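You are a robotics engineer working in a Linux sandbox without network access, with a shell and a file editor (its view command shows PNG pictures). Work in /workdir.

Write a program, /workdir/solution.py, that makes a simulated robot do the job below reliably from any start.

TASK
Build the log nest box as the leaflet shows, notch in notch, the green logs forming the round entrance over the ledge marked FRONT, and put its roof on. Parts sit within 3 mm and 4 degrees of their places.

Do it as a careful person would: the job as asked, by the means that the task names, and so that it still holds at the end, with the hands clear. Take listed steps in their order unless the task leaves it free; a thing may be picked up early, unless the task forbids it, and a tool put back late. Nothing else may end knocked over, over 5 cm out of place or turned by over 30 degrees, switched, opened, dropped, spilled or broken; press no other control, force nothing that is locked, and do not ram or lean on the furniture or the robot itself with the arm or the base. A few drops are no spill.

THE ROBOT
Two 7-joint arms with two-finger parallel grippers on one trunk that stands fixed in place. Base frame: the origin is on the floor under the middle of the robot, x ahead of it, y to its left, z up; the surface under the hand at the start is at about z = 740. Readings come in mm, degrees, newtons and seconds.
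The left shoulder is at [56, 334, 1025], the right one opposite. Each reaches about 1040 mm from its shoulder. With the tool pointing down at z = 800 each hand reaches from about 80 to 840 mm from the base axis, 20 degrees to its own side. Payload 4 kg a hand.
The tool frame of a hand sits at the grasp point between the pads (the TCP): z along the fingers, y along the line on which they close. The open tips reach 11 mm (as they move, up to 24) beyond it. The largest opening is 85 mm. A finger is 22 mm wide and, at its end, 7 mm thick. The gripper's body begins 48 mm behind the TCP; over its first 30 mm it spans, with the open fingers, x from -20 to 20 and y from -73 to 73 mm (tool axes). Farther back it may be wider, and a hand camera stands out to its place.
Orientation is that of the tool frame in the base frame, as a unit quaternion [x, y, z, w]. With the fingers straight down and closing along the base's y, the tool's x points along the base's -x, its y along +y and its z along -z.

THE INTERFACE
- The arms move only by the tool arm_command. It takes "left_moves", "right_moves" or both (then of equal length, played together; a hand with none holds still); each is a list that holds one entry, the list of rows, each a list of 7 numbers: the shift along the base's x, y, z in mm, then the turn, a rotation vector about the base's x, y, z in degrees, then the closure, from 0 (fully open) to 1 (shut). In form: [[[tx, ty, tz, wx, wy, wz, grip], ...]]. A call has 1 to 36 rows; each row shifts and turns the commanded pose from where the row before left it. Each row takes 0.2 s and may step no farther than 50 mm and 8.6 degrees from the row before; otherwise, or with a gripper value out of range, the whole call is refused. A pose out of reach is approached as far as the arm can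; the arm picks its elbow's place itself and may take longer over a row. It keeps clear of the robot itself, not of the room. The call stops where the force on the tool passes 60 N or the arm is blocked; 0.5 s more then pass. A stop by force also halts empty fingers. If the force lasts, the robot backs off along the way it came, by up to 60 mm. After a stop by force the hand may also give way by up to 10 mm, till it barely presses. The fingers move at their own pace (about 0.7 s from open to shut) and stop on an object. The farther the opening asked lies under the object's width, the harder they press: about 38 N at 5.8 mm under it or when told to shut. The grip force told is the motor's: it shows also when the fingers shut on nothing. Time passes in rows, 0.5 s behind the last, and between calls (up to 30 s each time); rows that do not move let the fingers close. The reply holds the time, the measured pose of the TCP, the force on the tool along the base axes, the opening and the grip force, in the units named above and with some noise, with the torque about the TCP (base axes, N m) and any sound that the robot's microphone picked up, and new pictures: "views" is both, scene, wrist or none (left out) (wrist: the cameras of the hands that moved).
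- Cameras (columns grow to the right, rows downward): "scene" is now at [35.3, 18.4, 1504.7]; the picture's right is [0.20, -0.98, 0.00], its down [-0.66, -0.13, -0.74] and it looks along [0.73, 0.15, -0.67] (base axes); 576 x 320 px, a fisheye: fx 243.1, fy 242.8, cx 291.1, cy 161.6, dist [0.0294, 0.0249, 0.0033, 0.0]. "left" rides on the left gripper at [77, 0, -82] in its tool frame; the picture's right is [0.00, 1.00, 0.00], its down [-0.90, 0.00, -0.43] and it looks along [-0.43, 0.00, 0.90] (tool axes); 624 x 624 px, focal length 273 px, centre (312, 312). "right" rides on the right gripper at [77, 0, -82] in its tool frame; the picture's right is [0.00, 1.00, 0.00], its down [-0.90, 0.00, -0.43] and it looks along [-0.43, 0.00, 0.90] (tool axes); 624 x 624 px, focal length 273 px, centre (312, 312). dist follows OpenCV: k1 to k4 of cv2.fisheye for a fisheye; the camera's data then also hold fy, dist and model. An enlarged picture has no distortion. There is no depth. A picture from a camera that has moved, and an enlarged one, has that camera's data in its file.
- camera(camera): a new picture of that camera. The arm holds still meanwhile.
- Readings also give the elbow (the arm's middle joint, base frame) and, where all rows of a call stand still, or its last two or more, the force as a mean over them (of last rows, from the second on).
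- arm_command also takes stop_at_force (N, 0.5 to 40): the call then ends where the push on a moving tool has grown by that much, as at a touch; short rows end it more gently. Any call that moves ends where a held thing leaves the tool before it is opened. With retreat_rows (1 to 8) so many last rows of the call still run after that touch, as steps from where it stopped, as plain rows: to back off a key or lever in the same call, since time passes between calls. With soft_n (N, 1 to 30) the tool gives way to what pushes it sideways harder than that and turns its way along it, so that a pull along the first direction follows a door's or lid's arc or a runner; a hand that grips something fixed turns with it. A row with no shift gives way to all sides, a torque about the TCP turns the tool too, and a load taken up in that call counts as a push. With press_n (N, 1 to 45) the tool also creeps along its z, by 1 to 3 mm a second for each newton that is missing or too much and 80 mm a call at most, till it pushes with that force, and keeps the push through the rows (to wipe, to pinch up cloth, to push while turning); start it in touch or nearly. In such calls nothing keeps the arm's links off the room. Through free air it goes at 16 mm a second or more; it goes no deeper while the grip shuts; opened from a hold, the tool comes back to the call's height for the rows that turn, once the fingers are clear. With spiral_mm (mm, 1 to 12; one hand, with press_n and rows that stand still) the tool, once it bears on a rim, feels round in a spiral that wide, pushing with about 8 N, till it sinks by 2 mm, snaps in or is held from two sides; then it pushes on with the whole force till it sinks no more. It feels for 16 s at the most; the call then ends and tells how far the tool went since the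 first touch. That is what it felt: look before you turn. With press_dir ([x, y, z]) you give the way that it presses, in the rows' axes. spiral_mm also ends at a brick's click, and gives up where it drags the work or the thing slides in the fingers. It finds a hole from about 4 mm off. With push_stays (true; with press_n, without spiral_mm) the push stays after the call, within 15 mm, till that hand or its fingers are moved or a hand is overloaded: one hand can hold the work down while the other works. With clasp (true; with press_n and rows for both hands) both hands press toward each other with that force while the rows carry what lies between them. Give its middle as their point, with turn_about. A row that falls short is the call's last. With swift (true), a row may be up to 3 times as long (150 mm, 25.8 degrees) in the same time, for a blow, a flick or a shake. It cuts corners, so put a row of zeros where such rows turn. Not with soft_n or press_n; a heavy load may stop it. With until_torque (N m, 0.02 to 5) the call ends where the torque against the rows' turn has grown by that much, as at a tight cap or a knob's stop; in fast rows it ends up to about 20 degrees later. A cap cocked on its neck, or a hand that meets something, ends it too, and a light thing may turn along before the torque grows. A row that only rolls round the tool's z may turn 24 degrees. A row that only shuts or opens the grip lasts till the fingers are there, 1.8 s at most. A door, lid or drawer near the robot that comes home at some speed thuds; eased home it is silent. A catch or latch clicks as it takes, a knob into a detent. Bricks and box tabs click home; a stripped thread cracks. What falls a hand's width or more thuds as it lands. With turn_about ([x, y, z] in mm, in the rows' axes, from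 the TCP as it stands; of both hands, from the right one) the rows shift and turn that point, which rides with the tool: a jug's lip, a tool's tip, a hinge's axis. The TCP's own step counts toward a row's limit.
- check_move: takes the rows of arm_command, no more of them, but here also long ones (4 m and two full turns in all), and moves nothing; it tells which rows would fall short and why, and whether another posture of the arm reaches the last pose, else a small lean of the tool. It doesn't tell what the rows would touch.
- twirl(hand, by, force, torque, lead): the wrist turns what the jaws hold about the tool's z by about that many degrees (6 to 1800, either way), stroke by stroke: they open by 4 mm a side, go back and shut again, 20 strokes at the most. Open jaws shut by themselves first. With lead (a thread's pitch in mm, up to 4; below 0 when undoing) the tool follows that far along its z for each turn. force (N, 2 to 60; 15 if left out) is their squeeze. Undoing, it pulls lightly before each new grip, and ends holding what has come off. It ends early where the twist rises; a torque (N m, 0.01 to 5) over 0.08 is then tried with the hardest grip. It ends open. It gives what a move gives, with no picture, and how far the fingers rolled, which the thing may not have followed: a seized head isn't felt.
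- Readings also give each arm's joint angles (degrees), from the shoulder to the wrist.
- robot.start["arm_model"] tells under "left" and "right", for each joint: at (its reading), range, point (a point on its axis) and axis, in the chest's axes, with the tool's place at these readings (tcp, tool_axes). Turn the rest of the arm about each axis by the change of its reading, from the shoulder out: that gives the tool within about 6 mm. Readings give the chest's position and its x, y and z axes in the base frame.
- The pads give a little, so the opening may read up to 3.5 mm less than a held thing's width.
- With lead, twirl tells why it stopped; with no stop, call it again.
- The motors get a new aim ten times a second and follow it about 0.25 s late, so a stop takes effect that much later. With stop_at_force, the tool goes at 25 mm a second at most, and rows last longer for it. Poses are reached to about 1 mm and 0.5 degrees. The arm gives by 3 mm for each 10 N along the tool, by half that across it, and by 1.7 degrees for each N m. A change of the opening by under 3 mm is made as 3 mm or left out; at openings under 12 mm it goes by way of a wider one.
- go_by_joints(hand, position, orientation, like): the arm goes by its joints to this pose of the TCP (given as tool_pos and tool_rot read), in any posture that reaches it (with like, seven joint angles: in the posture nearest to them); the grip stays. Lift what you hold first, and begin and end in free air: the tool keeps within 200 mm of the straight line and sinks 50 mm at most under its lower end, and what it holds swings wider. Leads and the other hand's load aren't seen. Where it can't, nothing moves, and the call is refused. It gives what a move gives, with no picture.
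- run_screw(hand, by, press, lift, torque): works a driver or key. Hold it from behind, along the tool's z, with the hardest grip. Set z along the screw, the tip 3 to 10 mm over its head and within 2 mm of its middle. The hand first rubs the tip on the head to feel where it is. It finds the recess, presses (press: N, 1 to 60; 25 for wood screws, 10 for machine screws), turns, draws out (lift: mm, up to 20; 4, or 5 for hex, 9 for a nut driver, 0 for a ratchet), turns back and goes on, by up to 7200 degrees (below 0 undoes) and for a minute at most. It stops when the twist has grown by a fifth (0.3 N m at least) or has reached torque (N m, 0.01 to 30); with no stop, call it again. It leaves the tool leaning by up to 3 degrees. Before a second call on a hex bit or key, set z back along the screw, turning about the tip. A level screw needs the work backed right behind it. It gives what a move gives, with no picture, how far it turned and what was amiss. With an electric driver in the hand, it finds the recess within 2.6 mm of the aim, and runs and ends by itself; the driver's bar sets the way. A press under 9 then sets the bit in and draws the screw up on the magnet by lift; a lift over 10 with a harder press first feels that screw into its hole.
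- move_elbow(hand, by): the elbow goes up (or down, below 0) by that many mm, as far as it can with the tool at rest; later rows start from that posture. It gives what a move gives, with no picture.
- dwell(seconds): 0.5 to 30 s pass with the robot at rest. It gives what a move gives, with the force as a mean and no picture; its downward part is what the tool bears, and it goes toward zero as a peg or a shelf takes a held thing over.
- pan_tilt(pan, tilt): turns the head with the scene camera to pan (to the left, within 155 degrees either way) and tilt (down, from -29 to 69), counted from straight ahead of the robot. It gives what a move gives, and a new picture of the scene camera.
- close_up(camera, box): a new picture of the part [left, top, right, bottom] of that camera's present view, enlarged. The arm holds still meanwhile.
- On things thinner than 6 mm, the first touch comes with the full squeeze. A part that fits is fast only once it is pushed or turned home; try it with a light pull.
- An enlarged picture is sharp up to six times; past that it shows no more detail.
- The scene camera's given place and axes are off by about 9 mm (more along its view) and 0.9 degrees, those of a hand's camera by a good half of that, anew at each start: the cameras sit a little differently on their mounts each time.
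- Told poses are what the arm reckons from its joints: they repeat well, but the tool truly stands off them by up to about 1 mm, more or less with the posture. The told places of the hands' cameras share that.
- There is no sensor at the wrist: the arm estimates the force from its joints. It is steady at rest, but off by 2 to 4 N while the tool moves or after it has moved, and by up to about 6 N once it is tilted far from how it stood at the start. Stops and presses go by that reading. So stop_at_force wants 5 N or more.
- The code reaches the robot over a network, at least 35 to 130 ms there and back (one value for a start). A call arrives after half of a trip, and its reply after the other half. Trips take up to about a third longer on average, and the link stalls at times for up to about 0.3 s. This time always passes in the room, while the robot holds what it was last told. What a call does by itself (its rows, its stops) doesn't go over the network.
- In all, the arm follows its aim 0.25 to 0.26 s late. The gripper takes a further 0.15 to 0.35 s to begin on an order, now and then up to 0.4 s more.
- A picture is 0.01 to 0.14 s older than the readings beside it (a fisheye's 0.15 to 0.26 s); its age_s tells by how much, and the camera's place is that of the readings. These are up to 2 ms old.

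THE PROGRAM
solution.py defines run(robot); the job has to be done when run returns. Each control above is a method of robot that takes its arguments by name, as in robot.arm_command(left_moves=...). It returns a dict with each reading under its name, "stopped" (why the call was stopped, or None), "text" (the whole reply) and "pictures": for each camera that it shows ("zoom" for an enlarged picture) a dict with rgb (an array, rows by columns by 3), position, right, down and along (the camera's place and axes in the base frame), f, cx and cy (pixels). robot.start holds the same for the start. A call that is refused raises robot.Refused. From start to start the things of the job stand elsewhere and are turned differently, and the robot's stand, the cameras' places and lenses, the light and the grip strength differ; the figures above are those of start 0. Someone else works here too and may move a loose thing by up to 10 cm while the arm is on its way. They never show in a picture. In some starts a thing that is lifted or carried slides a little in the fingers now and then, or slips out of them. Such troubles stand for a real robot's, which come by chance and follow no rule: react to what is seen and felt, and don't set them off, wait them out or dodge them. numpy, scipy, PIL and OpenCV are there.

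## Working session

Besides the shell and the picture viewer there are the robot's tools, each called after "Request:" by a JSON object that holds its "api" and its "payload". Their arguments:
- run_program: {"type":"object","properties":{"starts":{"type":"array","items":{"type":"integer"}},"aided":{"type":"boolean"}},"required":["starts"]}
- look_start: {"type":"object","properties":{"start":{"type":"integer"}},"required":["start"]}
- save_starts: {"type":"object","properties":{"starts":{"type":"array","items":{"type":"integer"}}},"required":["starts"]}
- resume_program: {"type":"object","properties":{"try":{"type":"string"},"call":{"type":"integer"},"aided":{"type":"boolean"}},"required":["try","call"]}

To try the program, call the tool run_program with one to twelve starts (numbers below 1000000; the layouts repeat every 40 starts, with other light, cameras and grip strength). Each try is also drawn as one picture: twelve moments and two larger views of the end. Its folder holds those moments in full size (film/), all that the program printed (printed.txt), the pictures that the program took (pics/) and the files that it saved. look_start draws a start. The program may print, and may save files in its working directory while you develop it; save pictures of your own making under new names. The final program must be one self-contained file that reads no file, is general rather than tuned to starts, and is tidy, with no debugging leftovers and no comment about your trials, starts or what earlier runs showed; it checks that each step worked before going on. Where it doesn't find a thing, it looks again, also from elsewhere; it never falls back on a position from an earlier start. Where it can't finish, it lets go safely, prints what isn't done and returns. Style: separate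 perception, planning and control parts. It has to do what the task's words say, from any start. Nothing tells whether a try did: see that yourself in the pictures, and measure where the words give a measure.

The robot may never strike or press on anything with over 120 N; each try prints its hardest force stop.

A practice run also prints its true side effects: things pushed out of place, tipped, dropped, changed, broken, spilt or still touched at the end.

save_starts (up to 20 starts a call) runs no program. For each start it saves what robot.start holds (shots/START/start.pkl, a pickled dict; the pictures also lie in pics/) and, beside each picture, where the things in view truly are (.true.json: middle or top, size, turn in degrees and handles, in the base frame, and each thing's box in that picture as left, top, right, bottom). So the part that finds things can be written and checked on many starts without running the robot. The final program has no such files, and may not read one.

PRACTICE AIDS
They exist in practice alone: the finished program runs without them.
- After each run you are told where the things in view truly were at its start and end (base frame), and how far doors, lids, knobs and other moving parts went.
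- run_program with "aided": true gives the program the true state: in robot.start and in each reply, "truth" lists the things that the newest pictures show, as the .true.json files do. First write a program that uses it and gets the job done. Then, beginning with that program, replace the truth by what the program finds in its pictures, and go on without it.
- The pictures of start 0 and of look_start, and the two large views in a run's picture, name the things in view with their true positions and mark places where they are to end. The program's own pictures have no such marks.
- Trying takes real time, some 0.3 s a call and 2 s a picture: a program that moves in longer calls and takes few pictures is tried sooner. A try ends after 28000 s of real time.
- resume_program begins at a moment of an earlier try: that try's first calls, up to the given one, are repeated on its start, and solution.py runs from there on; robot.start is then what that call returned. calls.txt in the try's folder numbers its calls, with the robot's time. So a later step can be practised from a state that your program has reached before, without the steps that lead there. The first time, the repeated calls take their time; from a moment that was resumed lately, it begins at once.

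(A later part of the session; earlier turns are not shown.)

```bash
cd /workdir && cat src/0_head.py src/1_geometry.py src/2_kit.py
```

```text
"""Builds the log nest box: eight courses of notched logs, two gables and the roof.

Lengths are in mm and angles in degrees; a pose is a 4 x 4 matrix in the robot's base frame.
"""
import copy
import functools
import itertools
from collections import Counter
from dataclasses import dataclass

import cv2
import numpy as np
from numpy.lib.stride_tricks import sliding_window_view
from scipy.optimize import least_squares, linear_sum_assignment
from scipy.spatial import ConvexHull, KDTree
from scipy.spatial.transform import Rotation


# ======================================================================================
# Geometry
# ======================================================================================

def frame(position=(0, 0, 0), yaw=0.0, pitch=0.0, roll=0.0):
    """The pose at a position, turned about z, with its x raised by pitch, rolled about its x."""
    pose = np.eye(4)
    pose[:3, :3] = Rotation.from_euler("ZYX", [yaw, -pitch, roll], degrees=True).as_matrix()
    pose[:3, 3] = position
    return pose


def twist(vector):
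    """The pose of a shift and a rotation vector, or the poses of an array of them."""
    vector = np.array(vector, float)
    pose = np.tile(np.eye(4), (*vector.shape[:-1], 1, 1))
    pose[..., :3, :3] = Rotation.from_rotvec(vector[..., 3:], degrees=True).as_matrix()
    pose[..., :3, 3] = vector[..., :3]
    return pose


def inverse(pose):
    return np.linalg.inv(pose)


def apply(pose, points):
    """Points as a pose, or each of an array of poses, places them."""
    placed = np.asarray(points, float) @ np.swapaxes(pose[..., :3, :3], -1, -2)
    return placed + (pose[..., None, :3, 3] if pose.ndim > 2 else pose[:3, 3])


def raised(pose, by):
    return frame((0, 0, by)) @ pose


def shifted(pose, step):
    """The pose after a shift and a turn about its origin, both in base axes."""
    return frame(pose[:3, 3]) @ twist(step) @ frame(-pose[:3, 3]) @ pose


def step_between(start, end):
    """The shift and the rotation vector, in base axes, that lead from one pose to another."""
    turn = Rotation.from_matrix(end[:3, :3] @ start[:3, :3].T).as_rotvec(degrees=True)
    return np.concatenate([end[:3, 3] - start[:3, 3], turn])


def deviation(nominal, pose):
    """The shift and turn of a pose from a nominal one, in the nominal one's axes."""
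    return step_between(np.eye(4), inverse(nominal) @ pose)


def distance(a, b):
    """How far two poses lie apart, seen from above."""
    return float(np.linalg.norm(a[:2, 3] - b[:2, 3]))


def heading(pose):
    return float(np.degrees(np.arctan2(pose[1, 0], pose[0, 0])))


def wrap(angle, period=360.0):
    return (angle + period / 2) % period - period / 2


def box(xs, ys, zs):
    return np.array(list(itertools.product(xs, ys, zs)), float)


def covering(triangle, spacing):
    """Points all over a triangle."""
    a, b, c = triangle
    count = int(max(np.linalg.norm(side) for side in (a - b, b - c, c - a)) / spacing) + 1
    u, v = np.array(np.triu_indices(count + 1))[..., None] / count
    return a * u + b * (v - u) + c * (1 - v)


def thinned(rows, spacing):
    """One of the rows for each cell of a grid that they fall in."""
    return rows[np.unique(np.round(rows / spacing), axis=0, return_index=True)[1]]


class Solid:
    """A union of convex pieces, each given by its corners."""

    def __init__(self, pieces):
        self.pieces = [np.asarray(piece, float) for piece in pieces]
        self.hulls = [ConvexHull(piece) for piece in self.pieces]
        faces = [np.unique(hull.equations.round(5) + 0.0, axis=0) for hull in self.hulls]
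        most = max(len(planes) for planes in faces)
        self.planes = np.array([np.resize(planes, (most, 4)) for planes in faces])
        corners = np.concatenate(self.pieces)
        self.low, self.high = corners.min(axis=0), corners.max(axis=0)

    def surfaces(self, spacing):
        """For each piece, points all over its surface."""
        faces = [[covering(piece[face], spacing) for face in hull.simplices]
                 for piece, hull in zip(self.pieces, self.hulls)]
        return [np.concatenate([piece, thinned(np.concatenate(points), spacing / 1.5)])
                for piece, points in zip(self.pieces, faces)]

    def facets(self):
        """A search tree of points on the outside, and the normals there."""
        faces = [(covering(piece[face], 2.0), plane[:3]) for piece, hull in zip(self.pieces, self.hulls)
                 for face, plane in zip(hull.simplices, hull.equations)]
        rows = np.concatenate([np.hstack([points, np.broadcast_to(normal, points.shape)]) for points, normal in faces])
        rows = thinned(rows, (2, 2, 2, 0.3, 0.3, 0.3))
        rows = rows[self.distance(rows[:, :3] + 0.5 * rows[:, 3:]) > 0.3]
        return KDTree(rows[:, :3]), rows[:, 3:]

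    def distance(self, points):
        """How far points lie outside the solid at least (below 0 inside)."""
        sides = np.tensordot(points, self.planes[..., :3], ([-1], [2])) + self.planes[..., 3]
        return sides.max(axis=-1).min(axis=-1)

    def hides(self, eye, points, margin=-0.3):
        """Which points the solid, grown by margin, hides from the eye."""
        hidden = np.zeros(len(points), bool)
        rays = points - eye
        with np.errstate(divide="ignore", invalid="ignore"):
            low, high = (self.low - margin - eye) / rays, (self.high + margin - eye) / rays
            enter = np.minimum(low, high).max(axis=1)
            near = (enter < np.maximum(low, high).min(axis=1)) & (enter < 1)
            at_eye = self.planes[..., :3] @ eye + self.planes[..., 3] - margin
            rate = np.tensordot(rays[near], self.planes[..., :3], ([-1], [2]))
            crossing = -at_eye / rate
        enter = np.where(rate < 0, crossing, 0.0).max(axis=2).clip(0)
        leave = np.where(rate >= 0, crossing, 1.0).min(axis=2).clip(max=1)
        hidden[near] = (enter < leave).any(axis=1)
        return hidden


class Shape(Solid):
    """A solid with points along its edges; each has its edge's direction and its wedge."""

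    def __init__(self, pieces, spacing=3.0):
        super().__init__(pieces)
        points, tangents = [], []
        for corners, hull in zip(self.pieces, self.hulls):
            for face, neighbours in enumerate(hull.neighbors):
                for k, other in enumerate(neighbours):
                    if other < face or hull.equations[face, :3] @ hull.equations[other, :3] > 0.9999:
                        continue
                    a, b = corners[np.delete(hull.simplices[face], k)]
                    length = np.linalg.norm(b - a)
                    if length < 4.0:
                        continue
                    count = int(round(length / (spacing if length > 25 else spacing / 2)))
                    points.extend(a + (b - a) * (np.arange(count)[:, None] + 1) / (count + 1))
                    tangents.extend([(b - a) / length] * count)
        points, first = np.unique(np.round(points, 3), axis=0, return_index=True)
        tangents = np.array(tangents)[first]
        u = np.cross(tangents, [0.31, 0.52, 0.80])
        u /= np.linalg.norm(u, axis=1, keepdims=True)
        v = np.cross(tangents, u)
        angles = np.linspace(0, 2 * np.pi, 120, endpoint=False)
        inward, share = np.zeros_like(points), np.zeros(len(points))
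        for angle in angles:
            way = np.cos(angle) * u + np.sin(angle) * v
            inside = self.distance(points + 0.3 * way) < 1e-3
            inward += way * inside[:, None]
            share += inside / len(angles)
        real = (np.abs(share - 0.5) > 0.012) & (share < 0.9) & (share > 0.05)
        self.points, self.tangents = points[real], tangents[real]
        self.inward = inward[real] / np.linalg.norm(inward[real], axis=1, keepdims=True)
        self.half_angle = share[real] * np.pi


def carved(section, stations):
    """Convex pieces of a bar along x with a (y, z) section, cut to (x, bottom, top) stations."""
    def cut(x, bottom, top):
        levels = [bottom, top] + [z for _, z in section if bottom < z < top]
        widths = np.interp(levels, [z for _, z in section], [y for y, _ in section])
        return [(x, side * y, z) for y, z in zip(widths, levels) for side in (-1, 1)]

    whole = [(-x, bottom, top) for x, bottom, top in stations[::-1] if x > 0] + list(stations)
    return [cut(*a) + cut(*b) for a, b in zip(whole, whole[1:]) if b[0] > a[0]]


# ======================================================================================
# The kit, the leaflet's plan and the gripper
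# ======================================================================================

TABLE_Z = 740.0
NOTCH = 58.0            # from a log's middle to the middle of a notch
COURSE = 16.25          # the rise from one course to the next
SILL_Z = 16.2           # the axis of the base's two sills above the table
SLOPE = 0.625           # of the gables and the roof
GABLE_TOP = 55.5
LOG_SECTION = [(7.2, -16), (9.1, -12), (10, -7), (10, 7), (9.1, 12), (7.2, 16)]
NOTCH_PROFILE = [(NOTCH - 12.6, 0), (NOTCH - 10.6, 2.5), (NOTCH - 10.6, 7.9), (NOTCH + 10.6, 7.9),
                 (NOTCH + 10.6, 2.5), (NOTCH + 12.6, 0), (82.5, 0)]


def log_pieces(hollow=()):
    """A log about its middle; hollow is the (x, z) outline of a cut in the middle of its top."""
    return carved(LOG_SECTION, [(x, -16, z) for x, z in hollow]
                  + [(x, depth - 16, 16 - depth) for x, depth in NOTCH_PROFILE])


def gable_pieces():
    return carved([(10, -16), (10, 60)],
                  [(x, depth - 16, GABLE_TOP - SLOPE * x) for x, depth in [(0, 0)] + NOTCH_PROFILE])


def roof_pieces():
    """The roof about the point under its middle that is level with its eaves."""
    slabs = [[(x, side * y, SLOPE * (100 - y) + z) for x in (-95, 95) for y in (0, 100) for z in (0, 10)]
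             for side in (-1, 1)]
    return slabs + [box((-97.3, 97.3), (-10.7, 10.7), (65.6, 88))]


def base_pieces():
    """The base about the foot of the box's axis; its x runs from the FRONT ledge to the back."""
    sill = carved(LOG_SECTION, [(x, -2.5, 16 - depth) for x, depth in NOTCH_PROFILE])
    cleats = [box((-21.5, 21.5), (side * 85, side * 101), (0, 12)) for side in (-1, 1)]
    cleats += [box(xs, (-21.5, 21.5), (0, 12)) for xs in ((-128, -112), (85, 101))]
    body = [box((-111.7, 84.6), (-84.6, 84.6), (0, 15.5))]
    return body + [np.add(piece, (0, y, SILL_Z)) for piece in sill for y in (-NOTCH, NOTCH)], cleats


class Kind:
    """A kind of part with a certain face up, and how the fingers take it from above."""

    def __init__(self, stock, pieces, bulk=None, width=20.0, tip_z=-9.0, offsets=(0, -14, 14, -27, 27),
                 awkward=(), drop_in=16.0, two_way=True):
        self.stock = stock          # what the part is, however it lies
        self.green = stock in ("green log", "roof")
        self.shape = Shape(pieces)
        self.bulk = Solid(bulk or [np.concatenate(pieces)])     # a simple solid round it, to keep clear of
        self.skin = np.concatenate(self.bulk.surfaces(7.0))
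        grid = box(*(np.arange(low + 2, high, (high - low) / 24) for low, high in zip(self.shape.low, self.shape.high)))
        around = [self.shape.distance(grid + step) < 0.01 for step in np.vstack([2 * np.eye(3), -2 * np.eye(3)])]
        self.core = grid[np.all(around, axis=0)]                # points well inside it
        self.width = width          # the opening that the gripper reads on it
        self.openings = [min(width + room, 85.0) for room in (16, 11, 7, 4.5)]
        self.elbow_room = 0.7 * self.shape.high[2] + 14     # it may hinder the fingers at parts nearer than this
        self.tip_z = tip_z          # how low on it the fingertips come
        self.offsets = offsets      # where along it the fingers take it
        self.awkward = awkward      # (offset, tip_z) of holds for when those are blocked
        self.drop_in = drop_in      # how far it sinks into what carries it
        self.two_way = two_way      # whether it is the same with its ends swapped
        self.turns = []             # (kind, its pose in this one's frame) after a quarter turn about its length

    def on_side(self, **holding):
        """The kind of this part when it has fallen on its side."""
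        lay = frame(roll=90) @ frame((0, 0, -(self.shape.low[2] + self.shape.high[2]) / 2))
        flat = Kind(self.stock, [apply(lay, piece) for piece in self.shape.pieces], tip_z=-6.5,
                    width=self.shape.high[2] - self.shape.low[2], **holding)
        flat.turns_into(self, lay)
        return flat

    def turns_into(self, other, pose):
        self.turns.append((other, pose))
        other.turns.append((self, inverse(pose)))


def make_base():
    pieces, cleats = base_pieces()
    sills = [np.concatenate(pieces[1 + k::2]) for k in (0, 1)]
    return Kind("base", pieces, [pieces[0], *sills, *cleats])


ENTRANCE_PIECES = log_pieces([(0, 2), (7.5, 4), (13, 9.5), (15, 16)])
LOG_HOLDS = ((-73, -9), (73, -9), (-24, 5), (24, 5))
FLAT_HOLDS = ((-74, -6.5), (74, -6.5))
BASE = make_base()
WALL = Kind("wall log", log_pieces(), awkward=LOG_HOLDS)
HOLE_UP = Kind("green log", ENTRANCE_PIECES, offsets=(-24, 24), awkward=LOG_HOLDS)
HOLE_DOWN = Kind("green log", [np.multiply(piece, (1, 1, -1)) for piece in ENTRANCE_PIECES], offsets=(-24, 24),
                 awkward=LOG_HOLDS)
GABLE = Kind("gable", gable_pieces(), tip_z=10.0, awkward=((-44, -5), (44, -5), (0, 30)))
ROOF = Kind("roof", roof_pieces(), [np.concatenate(roof_pieces()[:2]), roof_pieces()[2]], width=22.0, tip_z=70.0,
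            offsets=(0, -12, 12), drop_in=62.0)
WALL_FLAT = WALL.on_side(offsets=(0, -30, 30), awkward=FLAT_HOLDS)
GREEN_FLAT = HOLE_UP.on_side(offsets=(-30, 30), awkward=FLAT_HOLDS, two_way=False)
GABLE_FLAT = GABLE.on_side(offsets=(0,), two_way=False)
WALL_FLAT.turns_into(WALL, frame(roll=-90))
GREEN_FLAT.turns_into(HOLE_DOWN, frame(roll=-90))
KINDS = (WALL, HOLE_UP, HOLE_DOWN, GABLE, ROOF, WALL_FLAT, GREEN_FLAT, GABLE_FLAT)


@dataclass(eq=False)
class Part:
    kind: Kind
    pose: np.ndarray

    def at_rest(self):
        """Its pose if it lay level on the table."""
        return resting(self.kind, *self.pose[:2, 3], heading(self.pose))

    def astray(self):
        """Whether it leans or lies on something."""
        return np.abs(deviation(self.at_rest(), self.pose)).max() > 0.5

    def lies_at(self, pose):
        """Whether it has this pose, either way round, as near as views can tell."""
        return any((np.abs(deviation(stance, self.pose)) < (3, 3, 2.5, 8, 1.6, 3)).all()
                   for stance in stances(self.kind, pose))

    def righted(self):
        """The same part as the kind that it lies nearest to."""
        ways = [self]
        for _ in range(2):
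            ways += [Part(kind, pose @ turn) for way in ways for pose in stances(way.kind, way.pose)
                     for kind, turn in way.kind.turns]
        return max(ways, key=lambda way: way.pose[2, 2])


def resting(kind, x, y, yaw):
    """The pose of a part that rests on the table."""
    return frame((x, y, TABLE_Z - kind.shape.low[2]), yaw)


def stances(kind, pose, leans=(0,)):
    """A part's pose each way round that it is alike, with each lean about the floor of its notches."""
    seat = frame((0, 0, -8.5))
    return np.array([pose @ frame(yaw=yaw) @ seat @ frame(roll=lean) @ inverse(seat)
                     for yaw in ((0, 180) if kind.two_way else (0,)) for lean in leans])


@dataclass(frozen=True, eq=False)
class Slot:
    """A part's place in the base's frame, and the leaflet's step that fills it."""
    name: str
    kind: Kind
    pose: np.ndarray
    step: int


def leaflet():
    slots = []
    for course in range(1, 10):
        z = SILL_Z + COURSE * course
        if course % 2:
            places = {"back": frame((NOTCH, 0, z), 90), "front": frame((-NOTCH, 0, z), 90)}
        else:
            places = {"left": frame((0, NOTCH, z)), "right": frame((0, -NOTCH, z))}
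        for side, pose in places.items():
            kind = GABLE if course == 9 else {("front", 5): HOLE_UP, ("front", 7): HOLE_DOWN}.get((side, course), WALL)
            slots.append(Slot(f"step {course + 1}, {side} {kind.stock}", kind, pose, course + 1))
    roof_z = SILL_Z + 9 * COURSE + GABLE_TOP - SLOPE * 100 + 0.5
    return slots + [Slot("step 11, roof", ROOF, frame((0, 0, roof_z)), 11)]


def finger_reach(opening):
    """How far the fingertips stand beyond the TCP."""
    return float(np.interp(opening, [0, 20, 40, 60, 85], [24.3, 24.0, 22.3, 18.8, 11.0]))


def gripper_pieces(opening):
    """The fingers, their links and the gripper's body, in the tool frame."""
    inner, tip = opening / 2, finger_reach(opening)
    pieces = [box((-38, 38), (-45, 45), (-200, -92)), box((-18, 18), (-45, 45), (-92, -46))]
    for side in (-1, 1):
        pieces.append(box((-11, 11), (side * inner, side * (inner + 6.7)), (tip - 38, tip)))
        pieces.append(box((-8, 8), (side * (inner + 6.7), side * (inner + 13.3)), (tip - 38, tip - 5)))
        pieces.append(np.concatenate([box((-15, 15), (side * inner, side * (inner + 16)), (tip - 38,)),
                                      box((-15, 15), (side * (inner + 32),), (tip - 45,)),
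                                      box((-20, 20), (side * 8, side * 73), (-64, -80))]))
    return pieces


HAND_FITTINGS = [box((62, 102), (-24, 24), (-120, -80)), box((-58, -35), (-24, 24), (-127, -83))]
WRIST = box((-46, 46), (-46, 46), (-360, -200))


@functools.cache
def hand_skin(opening):
    """Points all over the hand and the wrist, in the tool frame."""
    pieces = gripper_pieces(opening)
    return np.concatenate(Solid(pieces[2:]).surfaces(6.0) + Solid(pieces[:2] + HAND_FITTINGS).surfaces(12.0)
                          + Solid([WRIST]).surfaces(25.0))
```

```bash
cd /workdir && sed -n 1,300p src/3_perception.py
```

```text
# ======================================================================================
# Perception
# ======================================================================================

class View:
    """A picture of a hand camera, with the places of the camera and the gripper."""

    def __init__(self, picture, tool, opening):
        self.rgb = np.ascontiguousarray(picture["rgb"], np.uint8)
        self.focal, self.centre = picture["f"], np.array([picture["cx"], picture["cy"]]) - 0.5
        axes = np.array([picture["right"], picture["down"], picture["along"]], float).T
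        self.told = np.eye(4)
        self.told[:3, :3] = Rotation.from_matrix(axes).as_matrix()
        self.told[:3, 3] = picture["position"]
        self.camera = self.told
        self.tool, self.gripper = tool, Solid(gripper_pieces(opening))
        red, green, blue = np.moveaxis(cv2.GaussianBlur(np.float32(self.rgb), (0, 0), 0.7) + 10, 2, 0)
        glare = ((red - 235) / 25).clip(0, 1) * (green / red).clip(0, 1) ** 4
        self.warmth = np.log((red + green) / (2 * blue)) + 0.4 * glare
        self.redness = np.log(red / green) + 0.3 * glare

    def table_tint(self):
        """The warmth and redness of the table top, which is the bluest thing in sight."""
        rows = slice(len(self.rgb) // 2)
        warmth, redness = self.warmth[rows], self.redness[rows]
        table = warmth < np.percentile(warmth, 25)
        return np.array([np.median(warmth[table]), np.median(redness[table])])

    def balance(self, tint):
        """Takes out the colour cast, so that the table's tint reads 0."""
        self.warmth -= tint[0]
        self.redness -= tint[1]
        return self

    def calibrate(self, mount_error):
        self.camera = self.told @ twist(mount_error)
        return self

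    def pixels(self, in_camera):
        return self.focal * in_camera[..., :2] / in_camera[..., 2:].clip(1.0) + self.centre

    def sees(self, points, obstacles=(), border=6):
        """Which points lie in the picture, clear of the gripper and of (solid, pose) obstacles."""
        in_camera = apply(inverse(self.camera), points)
        pixels = self.pixels(in_camera)
        size = np.array(self.rgb.shape[1::-1])
        seen = (in_camera[:, 2] > 20) & (pixels > border).all(axis=1) & (pixels < size - border).all(axis=1)
        for solid, pose, margin in [(self.gripper, self.tool, 1.5)] + [(*o, -0.3) for o in obstacles]:
            local = inverse(pose)
            seen[seen] = ~solid.hides(apply(local, self.camera[:3, 3]), apply(local, points[seen]), margin)
        return seen


def sample(image, pixels):
    flat = pixels.reshape(len(pixels), -1, 2).astype(np.float32)
    values = cv2.remap(image, flat, None, cv2.INTER_LINEAR, borderMode=cv2.BORDER_REPLICATE)
    return values.reshape(pixels.shape[:-1] + image.shape[2:])


class EdgeProbe:
    """The visible edge points of a shape in a view, and how edge-like the picture is across them."""

    def __init__(self, view, shape, pose, obstacles, radius, outline_only=False):
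        eye = apply(inverse(pose), view.camera[:3, 3])
        sight = shape.points - eye
        sight -= shape.tangents * (sight * shape.tangents).sum(axis=1, keepdims=True)
        sight /= np.linalg.norm(sight, axis=1, keepdims=True)
        outline = np.abs((sight * shape.inward).sum(axis=1)) < np.cos(shape.half_angle)
        keep = outline if outline_only else outline | (np.abs(shape.half_angle - np.pi / 2) > 0.35)
        keep = np.flatnonzero(keep)
        keep = keep[view.sees(apply(pose, shape.points[keep]), [(shape, pose), *obstacles])]
        self.view = view
        self.points, self.outline = shape.points[keep], outline[keep]
        self.lengthwise = np.abs(shape.tangents[keep, 0]) > 0.7
        self.offsets = np.arange(-radius, radius + 0.01, 0.5)
        if not len(keep):
            self.strength = self.step = self.inside = np.zeros((0, len(self.offsets)))
            self.pixels = self.normals = np.zeros((0, 2))
            return
        relative = inverse(view.camera) @ pose
        self.pixels = view.pixels(apply(relative, self.points))
        along = view.pixels(apply(relative, self.points + shape.tangents[keep])) - self.pixels
        along /= np.linalg.norm(along, axis=1, keepdims=True) + 1e-9
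        self.normals = along[:, ::-1] * [1, -1]
        inward = view.pixels(apply(relative, self.points + shape.inward[keep])) - self.pixels
        self.normals *= np.where((self.normals * inward).sum(axis=1) > 0, -1, 1)[:, None]
        wide = np.arange(-radius - 2.5, radius + 2.51, 0.5)
        grid = (self.pixels[:, None, None] + wide[:, None, None] * self.normals[:, None, None]
                + np.array([-1.5, 0, 1.5])[:, None] * along[:, None, None])
        colour = sample(view.rgb, grid).mean(axis=2, dtype=np.float32)
        warm = sample(view.warmth, grid).mean(axis=2).clip(0.12, 0.47)
        change = np.linalg.norm(colour[:, 6:-4] - colour[:, 4:-6], axis=2)
        self.strength = change / (colour[:, 5:-5].mean(axis=2) + 60)
        self.step = ((warm[:, :-10] - warm[:, 10:]) / 0.35).clip(0, 1) * self.outline[:, None]
        self.inside = (warm[:, :-10] - 0.12) / 0.35

    def shift(self, relative):
        """How far each point lies across its edge for another pose of the shape in the camera."""
        return ((self.view.pixels(apply(relative, self.points)) - self.pixels) * self.normals).sum(axis=-1)

    def nearest_edges(self, shift, spread, against_table):
        """For each point, the offset of the edge near shift, and how much it can be trusted."""
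        if against_table:
            evidence = np.minimum(self.strength, 0.6) ** 2 * (0.15 + self.step)
        else:
            evidence = np.minimum(self.strength, 0.25) ** 2 * (0.05 + self.inside)
        evidence = evidence * np.exp(-0.5 * ((self.offsets - shift[:, None]) / spread) ** 2)
        total = evidence.sum(axis=1)
        return (evidence @ self.offsets + 1e-9 * shift) / (total + 1e-9), total / (total + 0.01 * spread)

    def hits(self):
        """For each point, from 0 to 1, how well it lies on an edge with wood or green behind it."""
        near = np.abs(self.offsets) <= self.offsets[-1] / 3 + 0.01
        peak = self.strength[:, near].max(axis=1)
        sharp = peak / (self.strength[:, ~near].max(axis=1) + 1e-6)
        return (peak / 0.06).clip(0, 1) * ((sharp - 0.7) / 0.3).clip(0, 1) * self.inside[:, near].max(axis=1)


def fit(sights, place, start, prior, radii, against_table=True):
    """Finds the parameters x at which shapes' edges lie best on the pictures' edges.

    sights are (view, shape, obstacles); place(x) gives each sight's pose in its camera's frame;
    prior is how far each parameter is expected to lie from its start.
    """
    start, prior = np.array(start, float), np.array(prior, float)
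    x = start.copy()
    for radius in radii:
        poses = place(x)
        probes = [EdgeProbe(view, shape, view.camera @ pose, obstacles, radius, outline_only=radius > 6)
                  for (view, shape, obstacles), pose in zip(sights, poses)]
        slopes = np.array([np.concatenate([p.shift(q) for p, q in zip(probes, place(x + 0.01 * unit))]) / 0.01
                           for unit in np.eye(len(x))]).T
        bounds = np.cumsum([len(p.points) for p in probes])[:-1]
        change = np.zeros(len(x))
        for spread in np.geomspace(radius / 1.6, max(radius / 4, 0.8), 10):
            found = [probe.nearest_edges(shift, spread, against_table)
                     for probe, shift in zip(probes, np.split(slopes @ change, bounds))]
            offsets, weights = (np.concatenate(column) for column in zip(*found))
            weighted = slopes.T * weights / 4.0
            change = np.linalg.solve(weighted @ slopes + np.diag(prior ** -2.0),
                                     weighted @ offsets - (x - start) / prior ** 2)
        x += change
    return x


def shapes_of(parts):
    return [(part.kind.shape, part.pose) for part in parts]


def locate(views, kind, pose, others, prior, radii=(10, 5, 3), against_table=True):
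    """The pose near the given one that fits the views.

    prior is its doubt in shift and turn: along the part, across it and upward.
    """
    axes = frame(pose[:3, 3], heading(pose))

    def moved(x):
        return axes @ twist(x) @ inverse(axes) @ pose

    sights = [(view, kind.shape, shapes_of(others)) for view in views]
    return moved(fit(sights, lambda x: [inverse(view.camera) @ moved(x) for view in views], np.zeros(6),
                     prior, radii, against_table))


def support(views, kind, pose, others):
    """The share of a part's edges that the views bear out (along or across it, whichever is less).

    It is None where too little of the part is in sight to tell.
    """
    def radius(view):
        return 4.5 if np.linalg.norm(view.camera[:3, 3] - pose[:3, 3]) < 190 else 3

    probes = [EdgeProbe(view, kind.shape, pose, shapes_of(others), radius(view)) for view in views]
    hits = np.concatenate([probe.hits() for probe in probes])
    lengthwise = np.concatenate([probe.lengthwise for probe in probes])
    if min(lengthwise.sum(), (~lengthwise).sum()) < 12:
        return None
    return min(hits[lengthwise].mean(), hits[~lengthwise].mean())


def slide(before, after, kind, pose):
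    """How a held part has moved in the fingers between two views, in its own frame; None if it can't be told.

    pose is the part's at the first view. The pictures are compared across the part's edges.
    """
    def standard(profiles):
        profiles = np.sqrt(np.minimum(profiles, 0.25))
        profiles = profiles - profiles.mean(axis=-1, keepdims=True)
        return profiles / np.sqrt((profiles ** 2).sum(axis=-1, keepdims=True) + 0.02)

    reach = 24
    after = copy.copy(after)
    after.camera, after.tool, after.gripper = before.camera, before.tool, before.gripper
    was, now = EdgeProbe(before, kind.shape, pose, [], 4), EdgeProbe(after, kind.shape, pose, [], 4 + reach)
    pattern = standard(was.strength)
    likeness = np.einsum("ik,isk->is", pattern, standard(sliding_window_view(now.strength, len(was.offsets), axis=1)))
    weights = 1 / np.where(was.lengthwise, was.lengthwise.sum(), (~was.lengthwise).sum())
    weights /= weights @ (pattern ** 2).sum(axis=1)
    best = np.zeros(3)
    for steps in (box(range(-6, 7), range(-16, 3), range(-6, 7)), box(*[np.linspace(-1, 1, 9)] * 3)):
        trials = best + steps
        moves = np.array([frame((x, 0, z), pitch=pitch) for x, z, pitch in trials])
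        columns = 2 * (was.shift(inverse(before.camera) @ pose @ moves) + reach)
        scores = sample(np.float32(likeness), np.stack(np.broadcast_arrays(columns, range(len(weights))), axis=-1))
        scores = scores @ weights - 0.02 * np.abs(trials[:, ::2]).sum(axis=1)
        best = trials[scores.argmax()]
    trace("    slide", best, scores.max())  # dev
    return frame((best[0], 0, best[1]), pitch=best[2]) if scores.max() > 0.4 else None


ON_TABLE = (6, 6, 0.01, 0.01, 0.01, 4)
IN_PLACE = (1, 1, 1, 1, 1, 1)
ASTRAY = (3, 2, 2, 6, 2, 2)


class TableMap:
    """What stands on the table, from above: a cell is free if any view sees the table through it."""

    CELL = 3.0
    XS, YS = np.arange(360, 1030, CELL), np.arange(-720, 720, CELL)

    def __init__(self, views):
        self.views = views
        self.clear = [self.clear_pixels(view) for view in views]
        self.levels = {}

    @staticmethod
    def clear_pixels(view):
        height, width = view.warmth.shape
        grid = np.stack(np.meshgrid(np.arange(4, width, 8), np.arange(4, height, 8)), axis=-1).reshape(-1, 2)
        rays = np.column_stack([(grid - view.centre) / view.focal, np.ones(len(grid))])
        clear = view.sees(apply(view.camera, 300 * rays), border=0).reshape(height // 8, width // 8)
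        clear = cv2.erode(clear.astype(np.float32), np.ones((3, 3)), borderValue=0)
        return cv2.resize(clear, (width, height))

    def probe(self, points):
        """How surely each point is filled (nan where no view sees it), and how green it is."""
        filled, green, seen = np.full(points.shape[:-1], np.nan), 0.0, 0
        for view, clear in zip(self.views, self.clear):
            pixels = view.pixels(apply(inverse(view.camera), points)).clip(-1, 2000)
            valid = sample(clear, pixels) > 0.99
            warm = ((sample(view.warmth, pixels) - 0.15) / 0.25).clip(0, 1)
            filled = np.fmin(filled, np.where(valid, warm, np.nan))
            green = green + valid * (sample(view.redness, pixels) < 0.17)
            seen = seen + valid
        return filled, green / np.maximum(seen, 1)

    def level(self, height):
        if height not in self.levels:
            cells = np.stack(np.meshgrid(self.XS, self.YS, [TABLE_Z + height], indexing="ij"), axis=-1)[:, :, 0]
            filled, green = self.probe(cells)
            self.levels[height] = np.nan_to_num(filled, nan=0.3), green
        return self.levels[height]

    def top(self):
        """The space over the table top, as far as the views show it."""
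        free = cv2.morphologyEx(np.uint8(self.level(0)[0] < 0.05), cv2.MORPH_OPEN, np.ones((9, 9)))
        _, labels, stats, _ = cv2.connectedComponentsWithStats(free)
        i, j = np.nonzero(labels == 1 + stats[1:, cv2.CC_STAT_AREA].argmax())
        corners = cv2.boxPoints(cv2.minAreaRect(np.float32([self.XS[i], self.YS[j]]).T))
        return Solid([[(x, y, z) for x, y in corners for z in (0, 2 * TABLE_Z)]])

    def hollowness(self, part):
        """The share of a part's inside through which the table is seen."""
        return (self.probe(apply(part.pose, part.kind.core))[0] < 0.15).mean()

    def plausible(self, part, known, top):
        """Whether a part could be there, with some view showing much of it against the table."""
        def in_the_open(view):
            eye, core = view.camera[:3, 3], apply(part.pose, part.kind.core[::20])
            behind = eye + (core - eye) * (TABLE_Z - eye[2]) / (core[:, 2:] - eye[2])
            return view.sees(behind, shapes_of(known)).mean() > 0.4

        return (top.distance(part.pose[:3, 3]) < -15 and self.hollowness(part) < 0.2 and sunk(part, known) < 0.05
                and any(map(in_the_open, facing(self.views, part.pose))))

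    def template(self, outlines, yaw):
        """Weights that add up the cells inside convex outlines, and those in a band round them."""
        outlines = [apply(frame(yaw=yaw), points)[:, 1::-1] / self.CELL for points in outlines]
        half = int(np.abs(np.concatenate(outlines)).max()) + 5
        inside = np.zeros((2 * half + 1,) * 2, np.uint8)
        for points in outlines:
            cv2.fillConvexPoly(inside, cv2.convexHull(np.int32((points + half) * 16)), 1, shift=4)
        band = cv2.dilate(inside, np.ones((7, 7))) - cv2.dilate(inside, np.ones((3, 3)))
        inside = cv2.erode(inside, np.ones((3, 3)))
        return inside / inside.sum(), band / band.sum()

    def unexplained(self, known):
        """0 for the cells that known parts cover, 1 for the others."""
        cells = np.ones((len(self.XS), len(self.YS)), np.float32)
        for part in known:
            corners = (apply(part.pose, part.kind.skin)[:, 1::-1] - (self.YS[0], self.XS[0])) / self.CELL
            cv2.fillConvexPoly(cells, cv2.convexHull(np.int32(corners * 16)), 0, shift=4)
        return cells

    def candidates(self, kind, known=(), most=30):
        """Poses at which a resting part of this kind may be, the likeliest first."""
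        pieces = [points - (0, 0, kind.shape.low[2]) for points in kind.bulk.surfaces(4.0)]
        top = np.concatenate(pieces)[:, 2].max()
        yaws = np.arange(-88, 92 if kind.two_way else 272, 4.0)
```

```bash
cd /workdir && sed -n 300,600p src/3_perception.py
```

```text
        yaws = np.arange(-88, 92 if kind.two_way else 272, 4.0)
        scores = np.zeros((len(yaws), len(self.XS), len(self.YS)), np.float32)
        for height in [10, int(0.7 * top)] if top > 50 else [10]:
            filled, green = self.level(height)
            filled = filled * self.unexplained(known)
            own = filled * (green if kind.green else 1 - green)
            outlines = [points[points[:, 2] >= height] for points in pieces if points[:, 2].max() >= height]
            for score, yaw in zip(scores, yaws):
                inside, band = self.template(outlines, yaw)
                score += cv2.filter2D(own, -1, inside) - (cv2.filter2D(filled, -1, band) if height == 10 else 1)
        best, best_yaw = scores.max(axis=0), scores.argmax(axis=0)
        peaks = np.argwhere((best == cv2.dilate(best, np.ones((11, 11)))) & (best > 0.35))
        peaks = sorted(peaks, key=lambda cell: -best[tuple(cell)])[:most]
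        return [resting(kind, self.XS[i], self.YS[j], yaws[best_yaw[i, j]]) for i, j in peaks]


def sunk(part, known):
    """The share of a part's inside that would lie in the table or in known parts."""
    core = apply(part.pose, part.kind.core[::7])
    inside = [other.kind.shape.distance(apply(inverse(other.pose), core)) < -1.5 for other in known
              if distance(other.pose, part.pose) < 220]
    return np.any([core[:, 2] < TABLE_Z - 1.5, *inside], axis=0).mean()


def facing(views, pose, most=4):
    """The views that see a place best."""
    def slant(view):
        sight = pose[:3, 3] - view.camera[:3, 3]
        return np.linalg.norm(sight) ** 2 / -sight[2]

    return sorted((view for view in views if view.sees(pose[None, :3, 3])[0]), key=slant)[:most]


def still_needed(needed, parts):
    """The needed kinds that are left when each part has met one need, of its own kind if it can."""
    left = list(needed)
    for part in sorted(parts, key=lambda part: part.kind not in needed):
        if same := [kind for kind in left if kind.stock == part.kind.stock]:
            left.remove(part.kind if part.kind in same else same[0])
    return left


def lying_ways(kinds):
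    """All kinds that these parts can be, as they may lie."""
    return [kind for kind in KINDS if any(kind.stock == other.stock for other in kinds)]


def rate_guesses(table, guesses, known, top, habit=0.0):
    """(rating, part) for the parts that rest where the guesses are; one that is right at its guess gains habit."""
    def rate(kind, pose):
        views = facing(table.views, pose, 3)
        part = Part(kind, locate(views, kind, pose, known, ON_TABLE, (8, 5, 3)))
        rating = (support(views, kind, part.pose, known) or 0.0) - 10 * table.hollowness(part)
        return (rating + habit * (distance(pose, part.pose) < 3)) * table.plausible(part, known, top), part

    rated = []
    for part in guesses:
        if table.plausible(part, known, top):
            rated.append(rate(part.kind, part.pose))
            if rated[-1][0] < 0.6:
                starts = [part.pose @ frame((along, 0, 0)) for along in (-18, 18)]
                rated += [rate(part.kind, start) for start in starts if facing(table.views, start)]
    return rated


def choose(rated, least, needed):
    """The best of the rated parts that are needed and could all be there together; upright ones are likelier."""
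    chosen = []
    while True:
        left = still_needed(needed, chosen)
        rated = [(rating, part) for rating, part in rated if rating > least and part.kind in lying_ways(left)
                 and sunk(part, chosen) < 0.05]
        if not rated:
            return chosen
        chosen.append(max(rated, key=lambda pair: pair[0] + 0.1 * (pair[1].kind in left))[1])
        chosen[-1].rating = max(rated, key=lambda pair: pair[1] is chosen[-1])[0]  # dev


def find_parts(table, needed, known, top, least, former=()):
    """The needed parts that rest on the table top beside the known ones and are rated above least.

    The plain ones are found first, so that they don't blur the rest; former parts count as likely to be still there.
    """
    found = []
    for bar in (0.7, least):
        left, present = still_needed(needed, found), known + found
        guesses = [Part(kind, pose) for kind in lying_ways(left) for pose in table.candidates(kind, present)]
        rated = rate_guesses(table, former, present, top, habit=0.2) + rate_guesses(table, guesses, present, top)
        found += choose(rated, bar, left)
    return found


def find_clues(table, needed, known, top):
    """Places, well apart, at which something like a needed part is seen."""
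    clues = []
    for kind in lying_ways(needed):
        for pose in table.candidates(kind, known):
            if all(distance(pose, clue) > 100 for clue in clues) and table.plausible(Part(kind, pose), known, top):
                clues.append(pose)
    return clues


def texture(view):
    """A view's fine shading, evened out in contrast."""
    shade = cv2.GaussianBlur(np.log(view.rgb + np.float32(15)).mean(axis=2), (0, 0), 0.7)
    shade -= cv2.GaussianBlur(shade, (0, 0), 2.5)
    return shade / np.sqrt(cv2.GaussianBlur(shade ** 2, (0, 0), 2.5) + 0.006 ** 2)


def depth_map(view, mates):
    """For each pixel the depth at which its texture recurs in views from a little to the side; nan if unclear."""
    lens = np.array([[view.focal, 0, view.centre[0]], [0, view.focal, view.centre[1]], [0, 0, 1]])
    own, others = texture(view), [(texture(mate), inverse(mate.camera) @ view.camera) for mate in mates]
    nearnesses = np.linspace(1 / 450, 1 / 80, 110)
    costs = np.zeros((*own.shape, len(nearnesses)), np.uint8)
    for (other, relative), (layer, nearness) in itertools.product(others, enumerate(nearnesses)):
        warp = lens @ (relative[:3, :3] + np.outer(relative[:3, 3], (0, 0, nearness))) @ inverse(lens)
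        gap = own - cv2.warpPerspective(other, warp, own.shape[::-1], flags=cv2.INTER_LINEAR | cv2.WARP_INVERSE_MAP)
        costs[..., layer] += np.uint8(cv2.GaussianBlur(np.minimum(gap ** 2, 2), (0, 0), 2.2) * 127 / len(mates))
    best = costs.argmin(axis=2).clip(3, len(nearnesses) - 4)
    dip = best[..., None] + np.arange(-3, 4)
    before, least, after = np.moveaxis(np.float32(np.take_along_axis(costs, dip[..., 2:5], 2)), 2, 0)
    layers = best + ((before - after) / 2 / (before + after - 2 * least).clip(1)).clip(-1, 1)
    np.put_along_axis(costs, dip, 255, 2)
    layers = cv2.filterSpeckles(np.int16(16 * layers * (least < 0.65 * costs.min(axis=2))), 0, 60, 12)[0] / 16
    return np.where(layers > 0, 1 / np.interp(layers, range(len(nearnesses)), nearnesses), np.nan)


class Relief:
    """Points on the parts round a place, from groups of views that were taken side by side."""

    def __init__(self, groups, place, top):
        rows = []
        for view, *mates in groups:
            depth = depth_map(view, mates)
            down, right = np.nonzero(np.isfinite(depth) & (view.warmth > 0.35))
            rays = np.column_stack([(np.column_stack([right, down]) - view.centre) / view.focal, np.ones(len(down))])
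            seen = np.column_stack([apply(view.camera, rays * depth[down, right, None]), view.redness[down, right],
                                    np.broadcast_to(view.camera[:3, 3], rays.shape)])
            rows.append(thinned(seen, (3, 3, 3, np.inf, 1, 1, 1)))
        rows = np.concatenate(rows)
        self.rows = rows[(np.linalg.norm(rows[:, :2] - place[:2, 3], axis=1) < 240) & (rows[:, 2] > TABLE_Z + 3)
                         & (top.distance(rows[:, :3]) < 0)]

    def leave_out(self, part):
        """Forgets the points that lie on a known part."""
        solid = part.kind.shape if part.kind is ROOF else part.kind.bulk
        self.rows = self.rows[solid.distance(apply(inverse(part.pose), self.rows[:, :3])) > 4]

    def of_colour(self, kind, most):
        """A fair sample of the points that have a kind's colour, and how many points each stands for."""
        rows = self.rows[(self.rows[:, 3] < 0.17) == kind.green]
        step = len(rows) // most + 1
        return rows[::step], step

    @staticmethod
    def match(kind, poses, rows, spread):
        """For each pose and point, in the part's frame: the point, its nearest facet, and how well they agree."""
        tree, normals = kind.shape.facets
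        points, eyes = apply(inverse(poses), rows[:, :3]), apply(inverse(poses), rows[:, 4:])
        gaps, nearest = tree.query(points, distance_upper_bound=3 * spread)
        nearest %= tree.n
        in_sight = ((eyes - points) * normals[nearest]).sum(axis=-1) > 0
        return points, tree.data[nearest], normals[nearest], np.exp(-0.5 * (gaps / spread) ** 2) * in_sight

    def area(self, part):
        """How many of the points a part would account for."""
        rows, step = self.of_colour(part.kind, 2000)
        return step * self.match(part.kind, part.pose, rows, 2.5)[3].sum()

    def candidates(self, kind, count=400):
        """Poses at which a part would account for many of the points: random ones, drawn onto the points."""
        rows, _ = self.of_colour(kind, 400)
        if len(rows) < 100:
            return []
        chance = np.random.default_rng(len(self.rows))
        near = np.linalg.norm(rows[:, :3] - chance.choice(rows[:, :3], count)[:, None], axis=2) < 70
        poses = twist(np.hstack([near @ rows[:, :3] / near.sum(axis=1, keepdims=True),
                                 Rotation.random(count, chance).as_rotvec(degrees=True)]))
        poses = poses @ frame(-kind.core.mean(axis=0))
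        for spread in np.geomspace(16, 2.5, 16):
            points, facets, normals, weights = self.match(kind, poses, rows, spread)
            system, pull = np.diag([1, 1, 1, 100, 100, 100.0]), 0
            for way, share in [(normals, 1.0)] + [(np.broadcast_to(unit, points.shape), 0.1) for unit in np.eye(3)]:
                slopes = np.concatenate([way, np.cross(points, way)], axis=2)
                weighted = np.swapaxes(slopes * share * weights[..., None], 1, 2)
                system = system + weighted @ slopes
                pull = pull + weighted @ ((points - facets) * way).sum(axis=2, keepdims=True)
            poses = poses @ twist(np.linalg.solve(system, pull)[..., 0] * np.repeat([1, np.degrees(1)], 3))
            poses = poses[np.argsort(-weights.sum(axis=1))[:int(0.88 * len(poses))]]
        return poses


def rate_strays(relief, table, kind, known):
    """(rating, part) for the ways in which a part of this kind may lie, on the table or not."""
    def merit(part):
        return relief.area(part) * (1 - 4 * table.hollowness(part) - 4 * sunk(part, known))

    def alike(a, b):
        gaps = apply(stances(kind, a.pose), kind.core[::20]) - apply(b.pose, kind.core[::20])
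        return np.abs(gaps).max(axis=(1, 2)).min() < 5

    guesses, rated = [], []
    for part in sorted((Part(kind, pose) for pose in relief.candidates(kind)), key=merit, reverse=True):
        if len(guesses) < 6 and not any(alike(part, other) for other in guesses):
            guesses.append(part)
    for guess in guesses:
        part = Part(kind, locate(table.views, kind, guess.pose, known, ASTRAY, (6, 4, 3), against_table=False))
        edges = support(table.views, kind, part.pose, known) or 0.0
        rated.append((merit(part) * edges * (edges > 0.4), part.righted()))
        rated[-1][1].rating = edges + round(merit(part))  # dev
    return rated


def find_strays(relief, table, needed, known):
    """The needed parts among the points of a relief, however they lie."""
    found = []
    for part in known:
        relief.leave_out(part)
    while left := still_needed(needed, found):
        kinds = {kind.stock: kind for kind in lying_ways(left)[::-1]}.values()
        rated = [pair for kind in kinds for pair in rate_strays(relief, table, kind, known + found)]
        rating, part = max(rated, key=lambda pair: pair[0], default=(0, None))
        if rating < 200:
            break
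        if part.lies_at(part.at_rest()):
            part.pose = locate(table.views, part.kind, part.at_rest(), known + found, ON_TABLE, (4, 3))
        found.append(part)
        relief.leave_out(part)
    return found


def find_base(views):
    """The base's pose, its FRONT ledge told from its other sides by the sills; None if it isn't seen."""
    middle = frame(((BASE.shape.low[0] + BASE.shape.high[0]) / 2, 0, 0))
    rated = []
    for pose, turn in itertools.product(TableMap(views).candidates(BASE, most=2), (0, 90, 180, 270)):
        start = pose @ middle @ frame(yaw=turn) @ inverse(middle)
        for view in facing(views, start, 2):
            found = locate([view], BASE, start, [], (15, 15, 8, 1, 1, 4), (16, 10, 5, 3))
            rated.append((support([view], BASE, found, []) or 0.0, found))
    rating, pose = max(rated, key=lambda pair: pair[0], default=(0.0, None))
    return frame((*pose[:2, 3], TABLE_Z), heading(pose)) if rating > 0.62 else None


def calibrate(views, base):
    """A hand camera's mount error and the base's pose, from views of the base; None if too few bear them out."""
    def base_pose(x):
        return frame(base[:3, 3] + x[6:9], heading(base) + x[9])

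    def place(x):
        return [inverse(view.told @ twist(x[:6])) @ base_pose(x) for view in clear]

    def misfit(x):
        gaps = [apply(pose, corners) - apply(clear[view], corners) for pose, view in zip(place(x), clear)]
        return np.concatenate([np.ravel(gaps), 2 * x / prior])

    corners, prior = BASE.shape.points[::40], np.array([6, 6, 6, 0.7, 0.7, 0.7, 15, 15, 2, 3])
    x, clear = np.zeros(10), {}
    for _ in range(2):
        for view in (view.calibrate(x[:6]) for view in views if view not in clear):
            pose = locate([view], BASE, base_pose(x), [], (15, 15, 10, 1, 1, 2), (20, 14, 9, 5, 3))
            if (support([view], BASE, pose, []) or 0.0) > 0.6:
                clear[view] = inverse(view.camera) @ pose
        x = least_squares(misfit, x, loss="soft_l1").x
    if len(clear) < 5:
        return None
    x = fit([(view, BASE.shape, []) for view in clear], place, x, prior, (5, 3, 3))
    return x[:6], base_pose(x)
```

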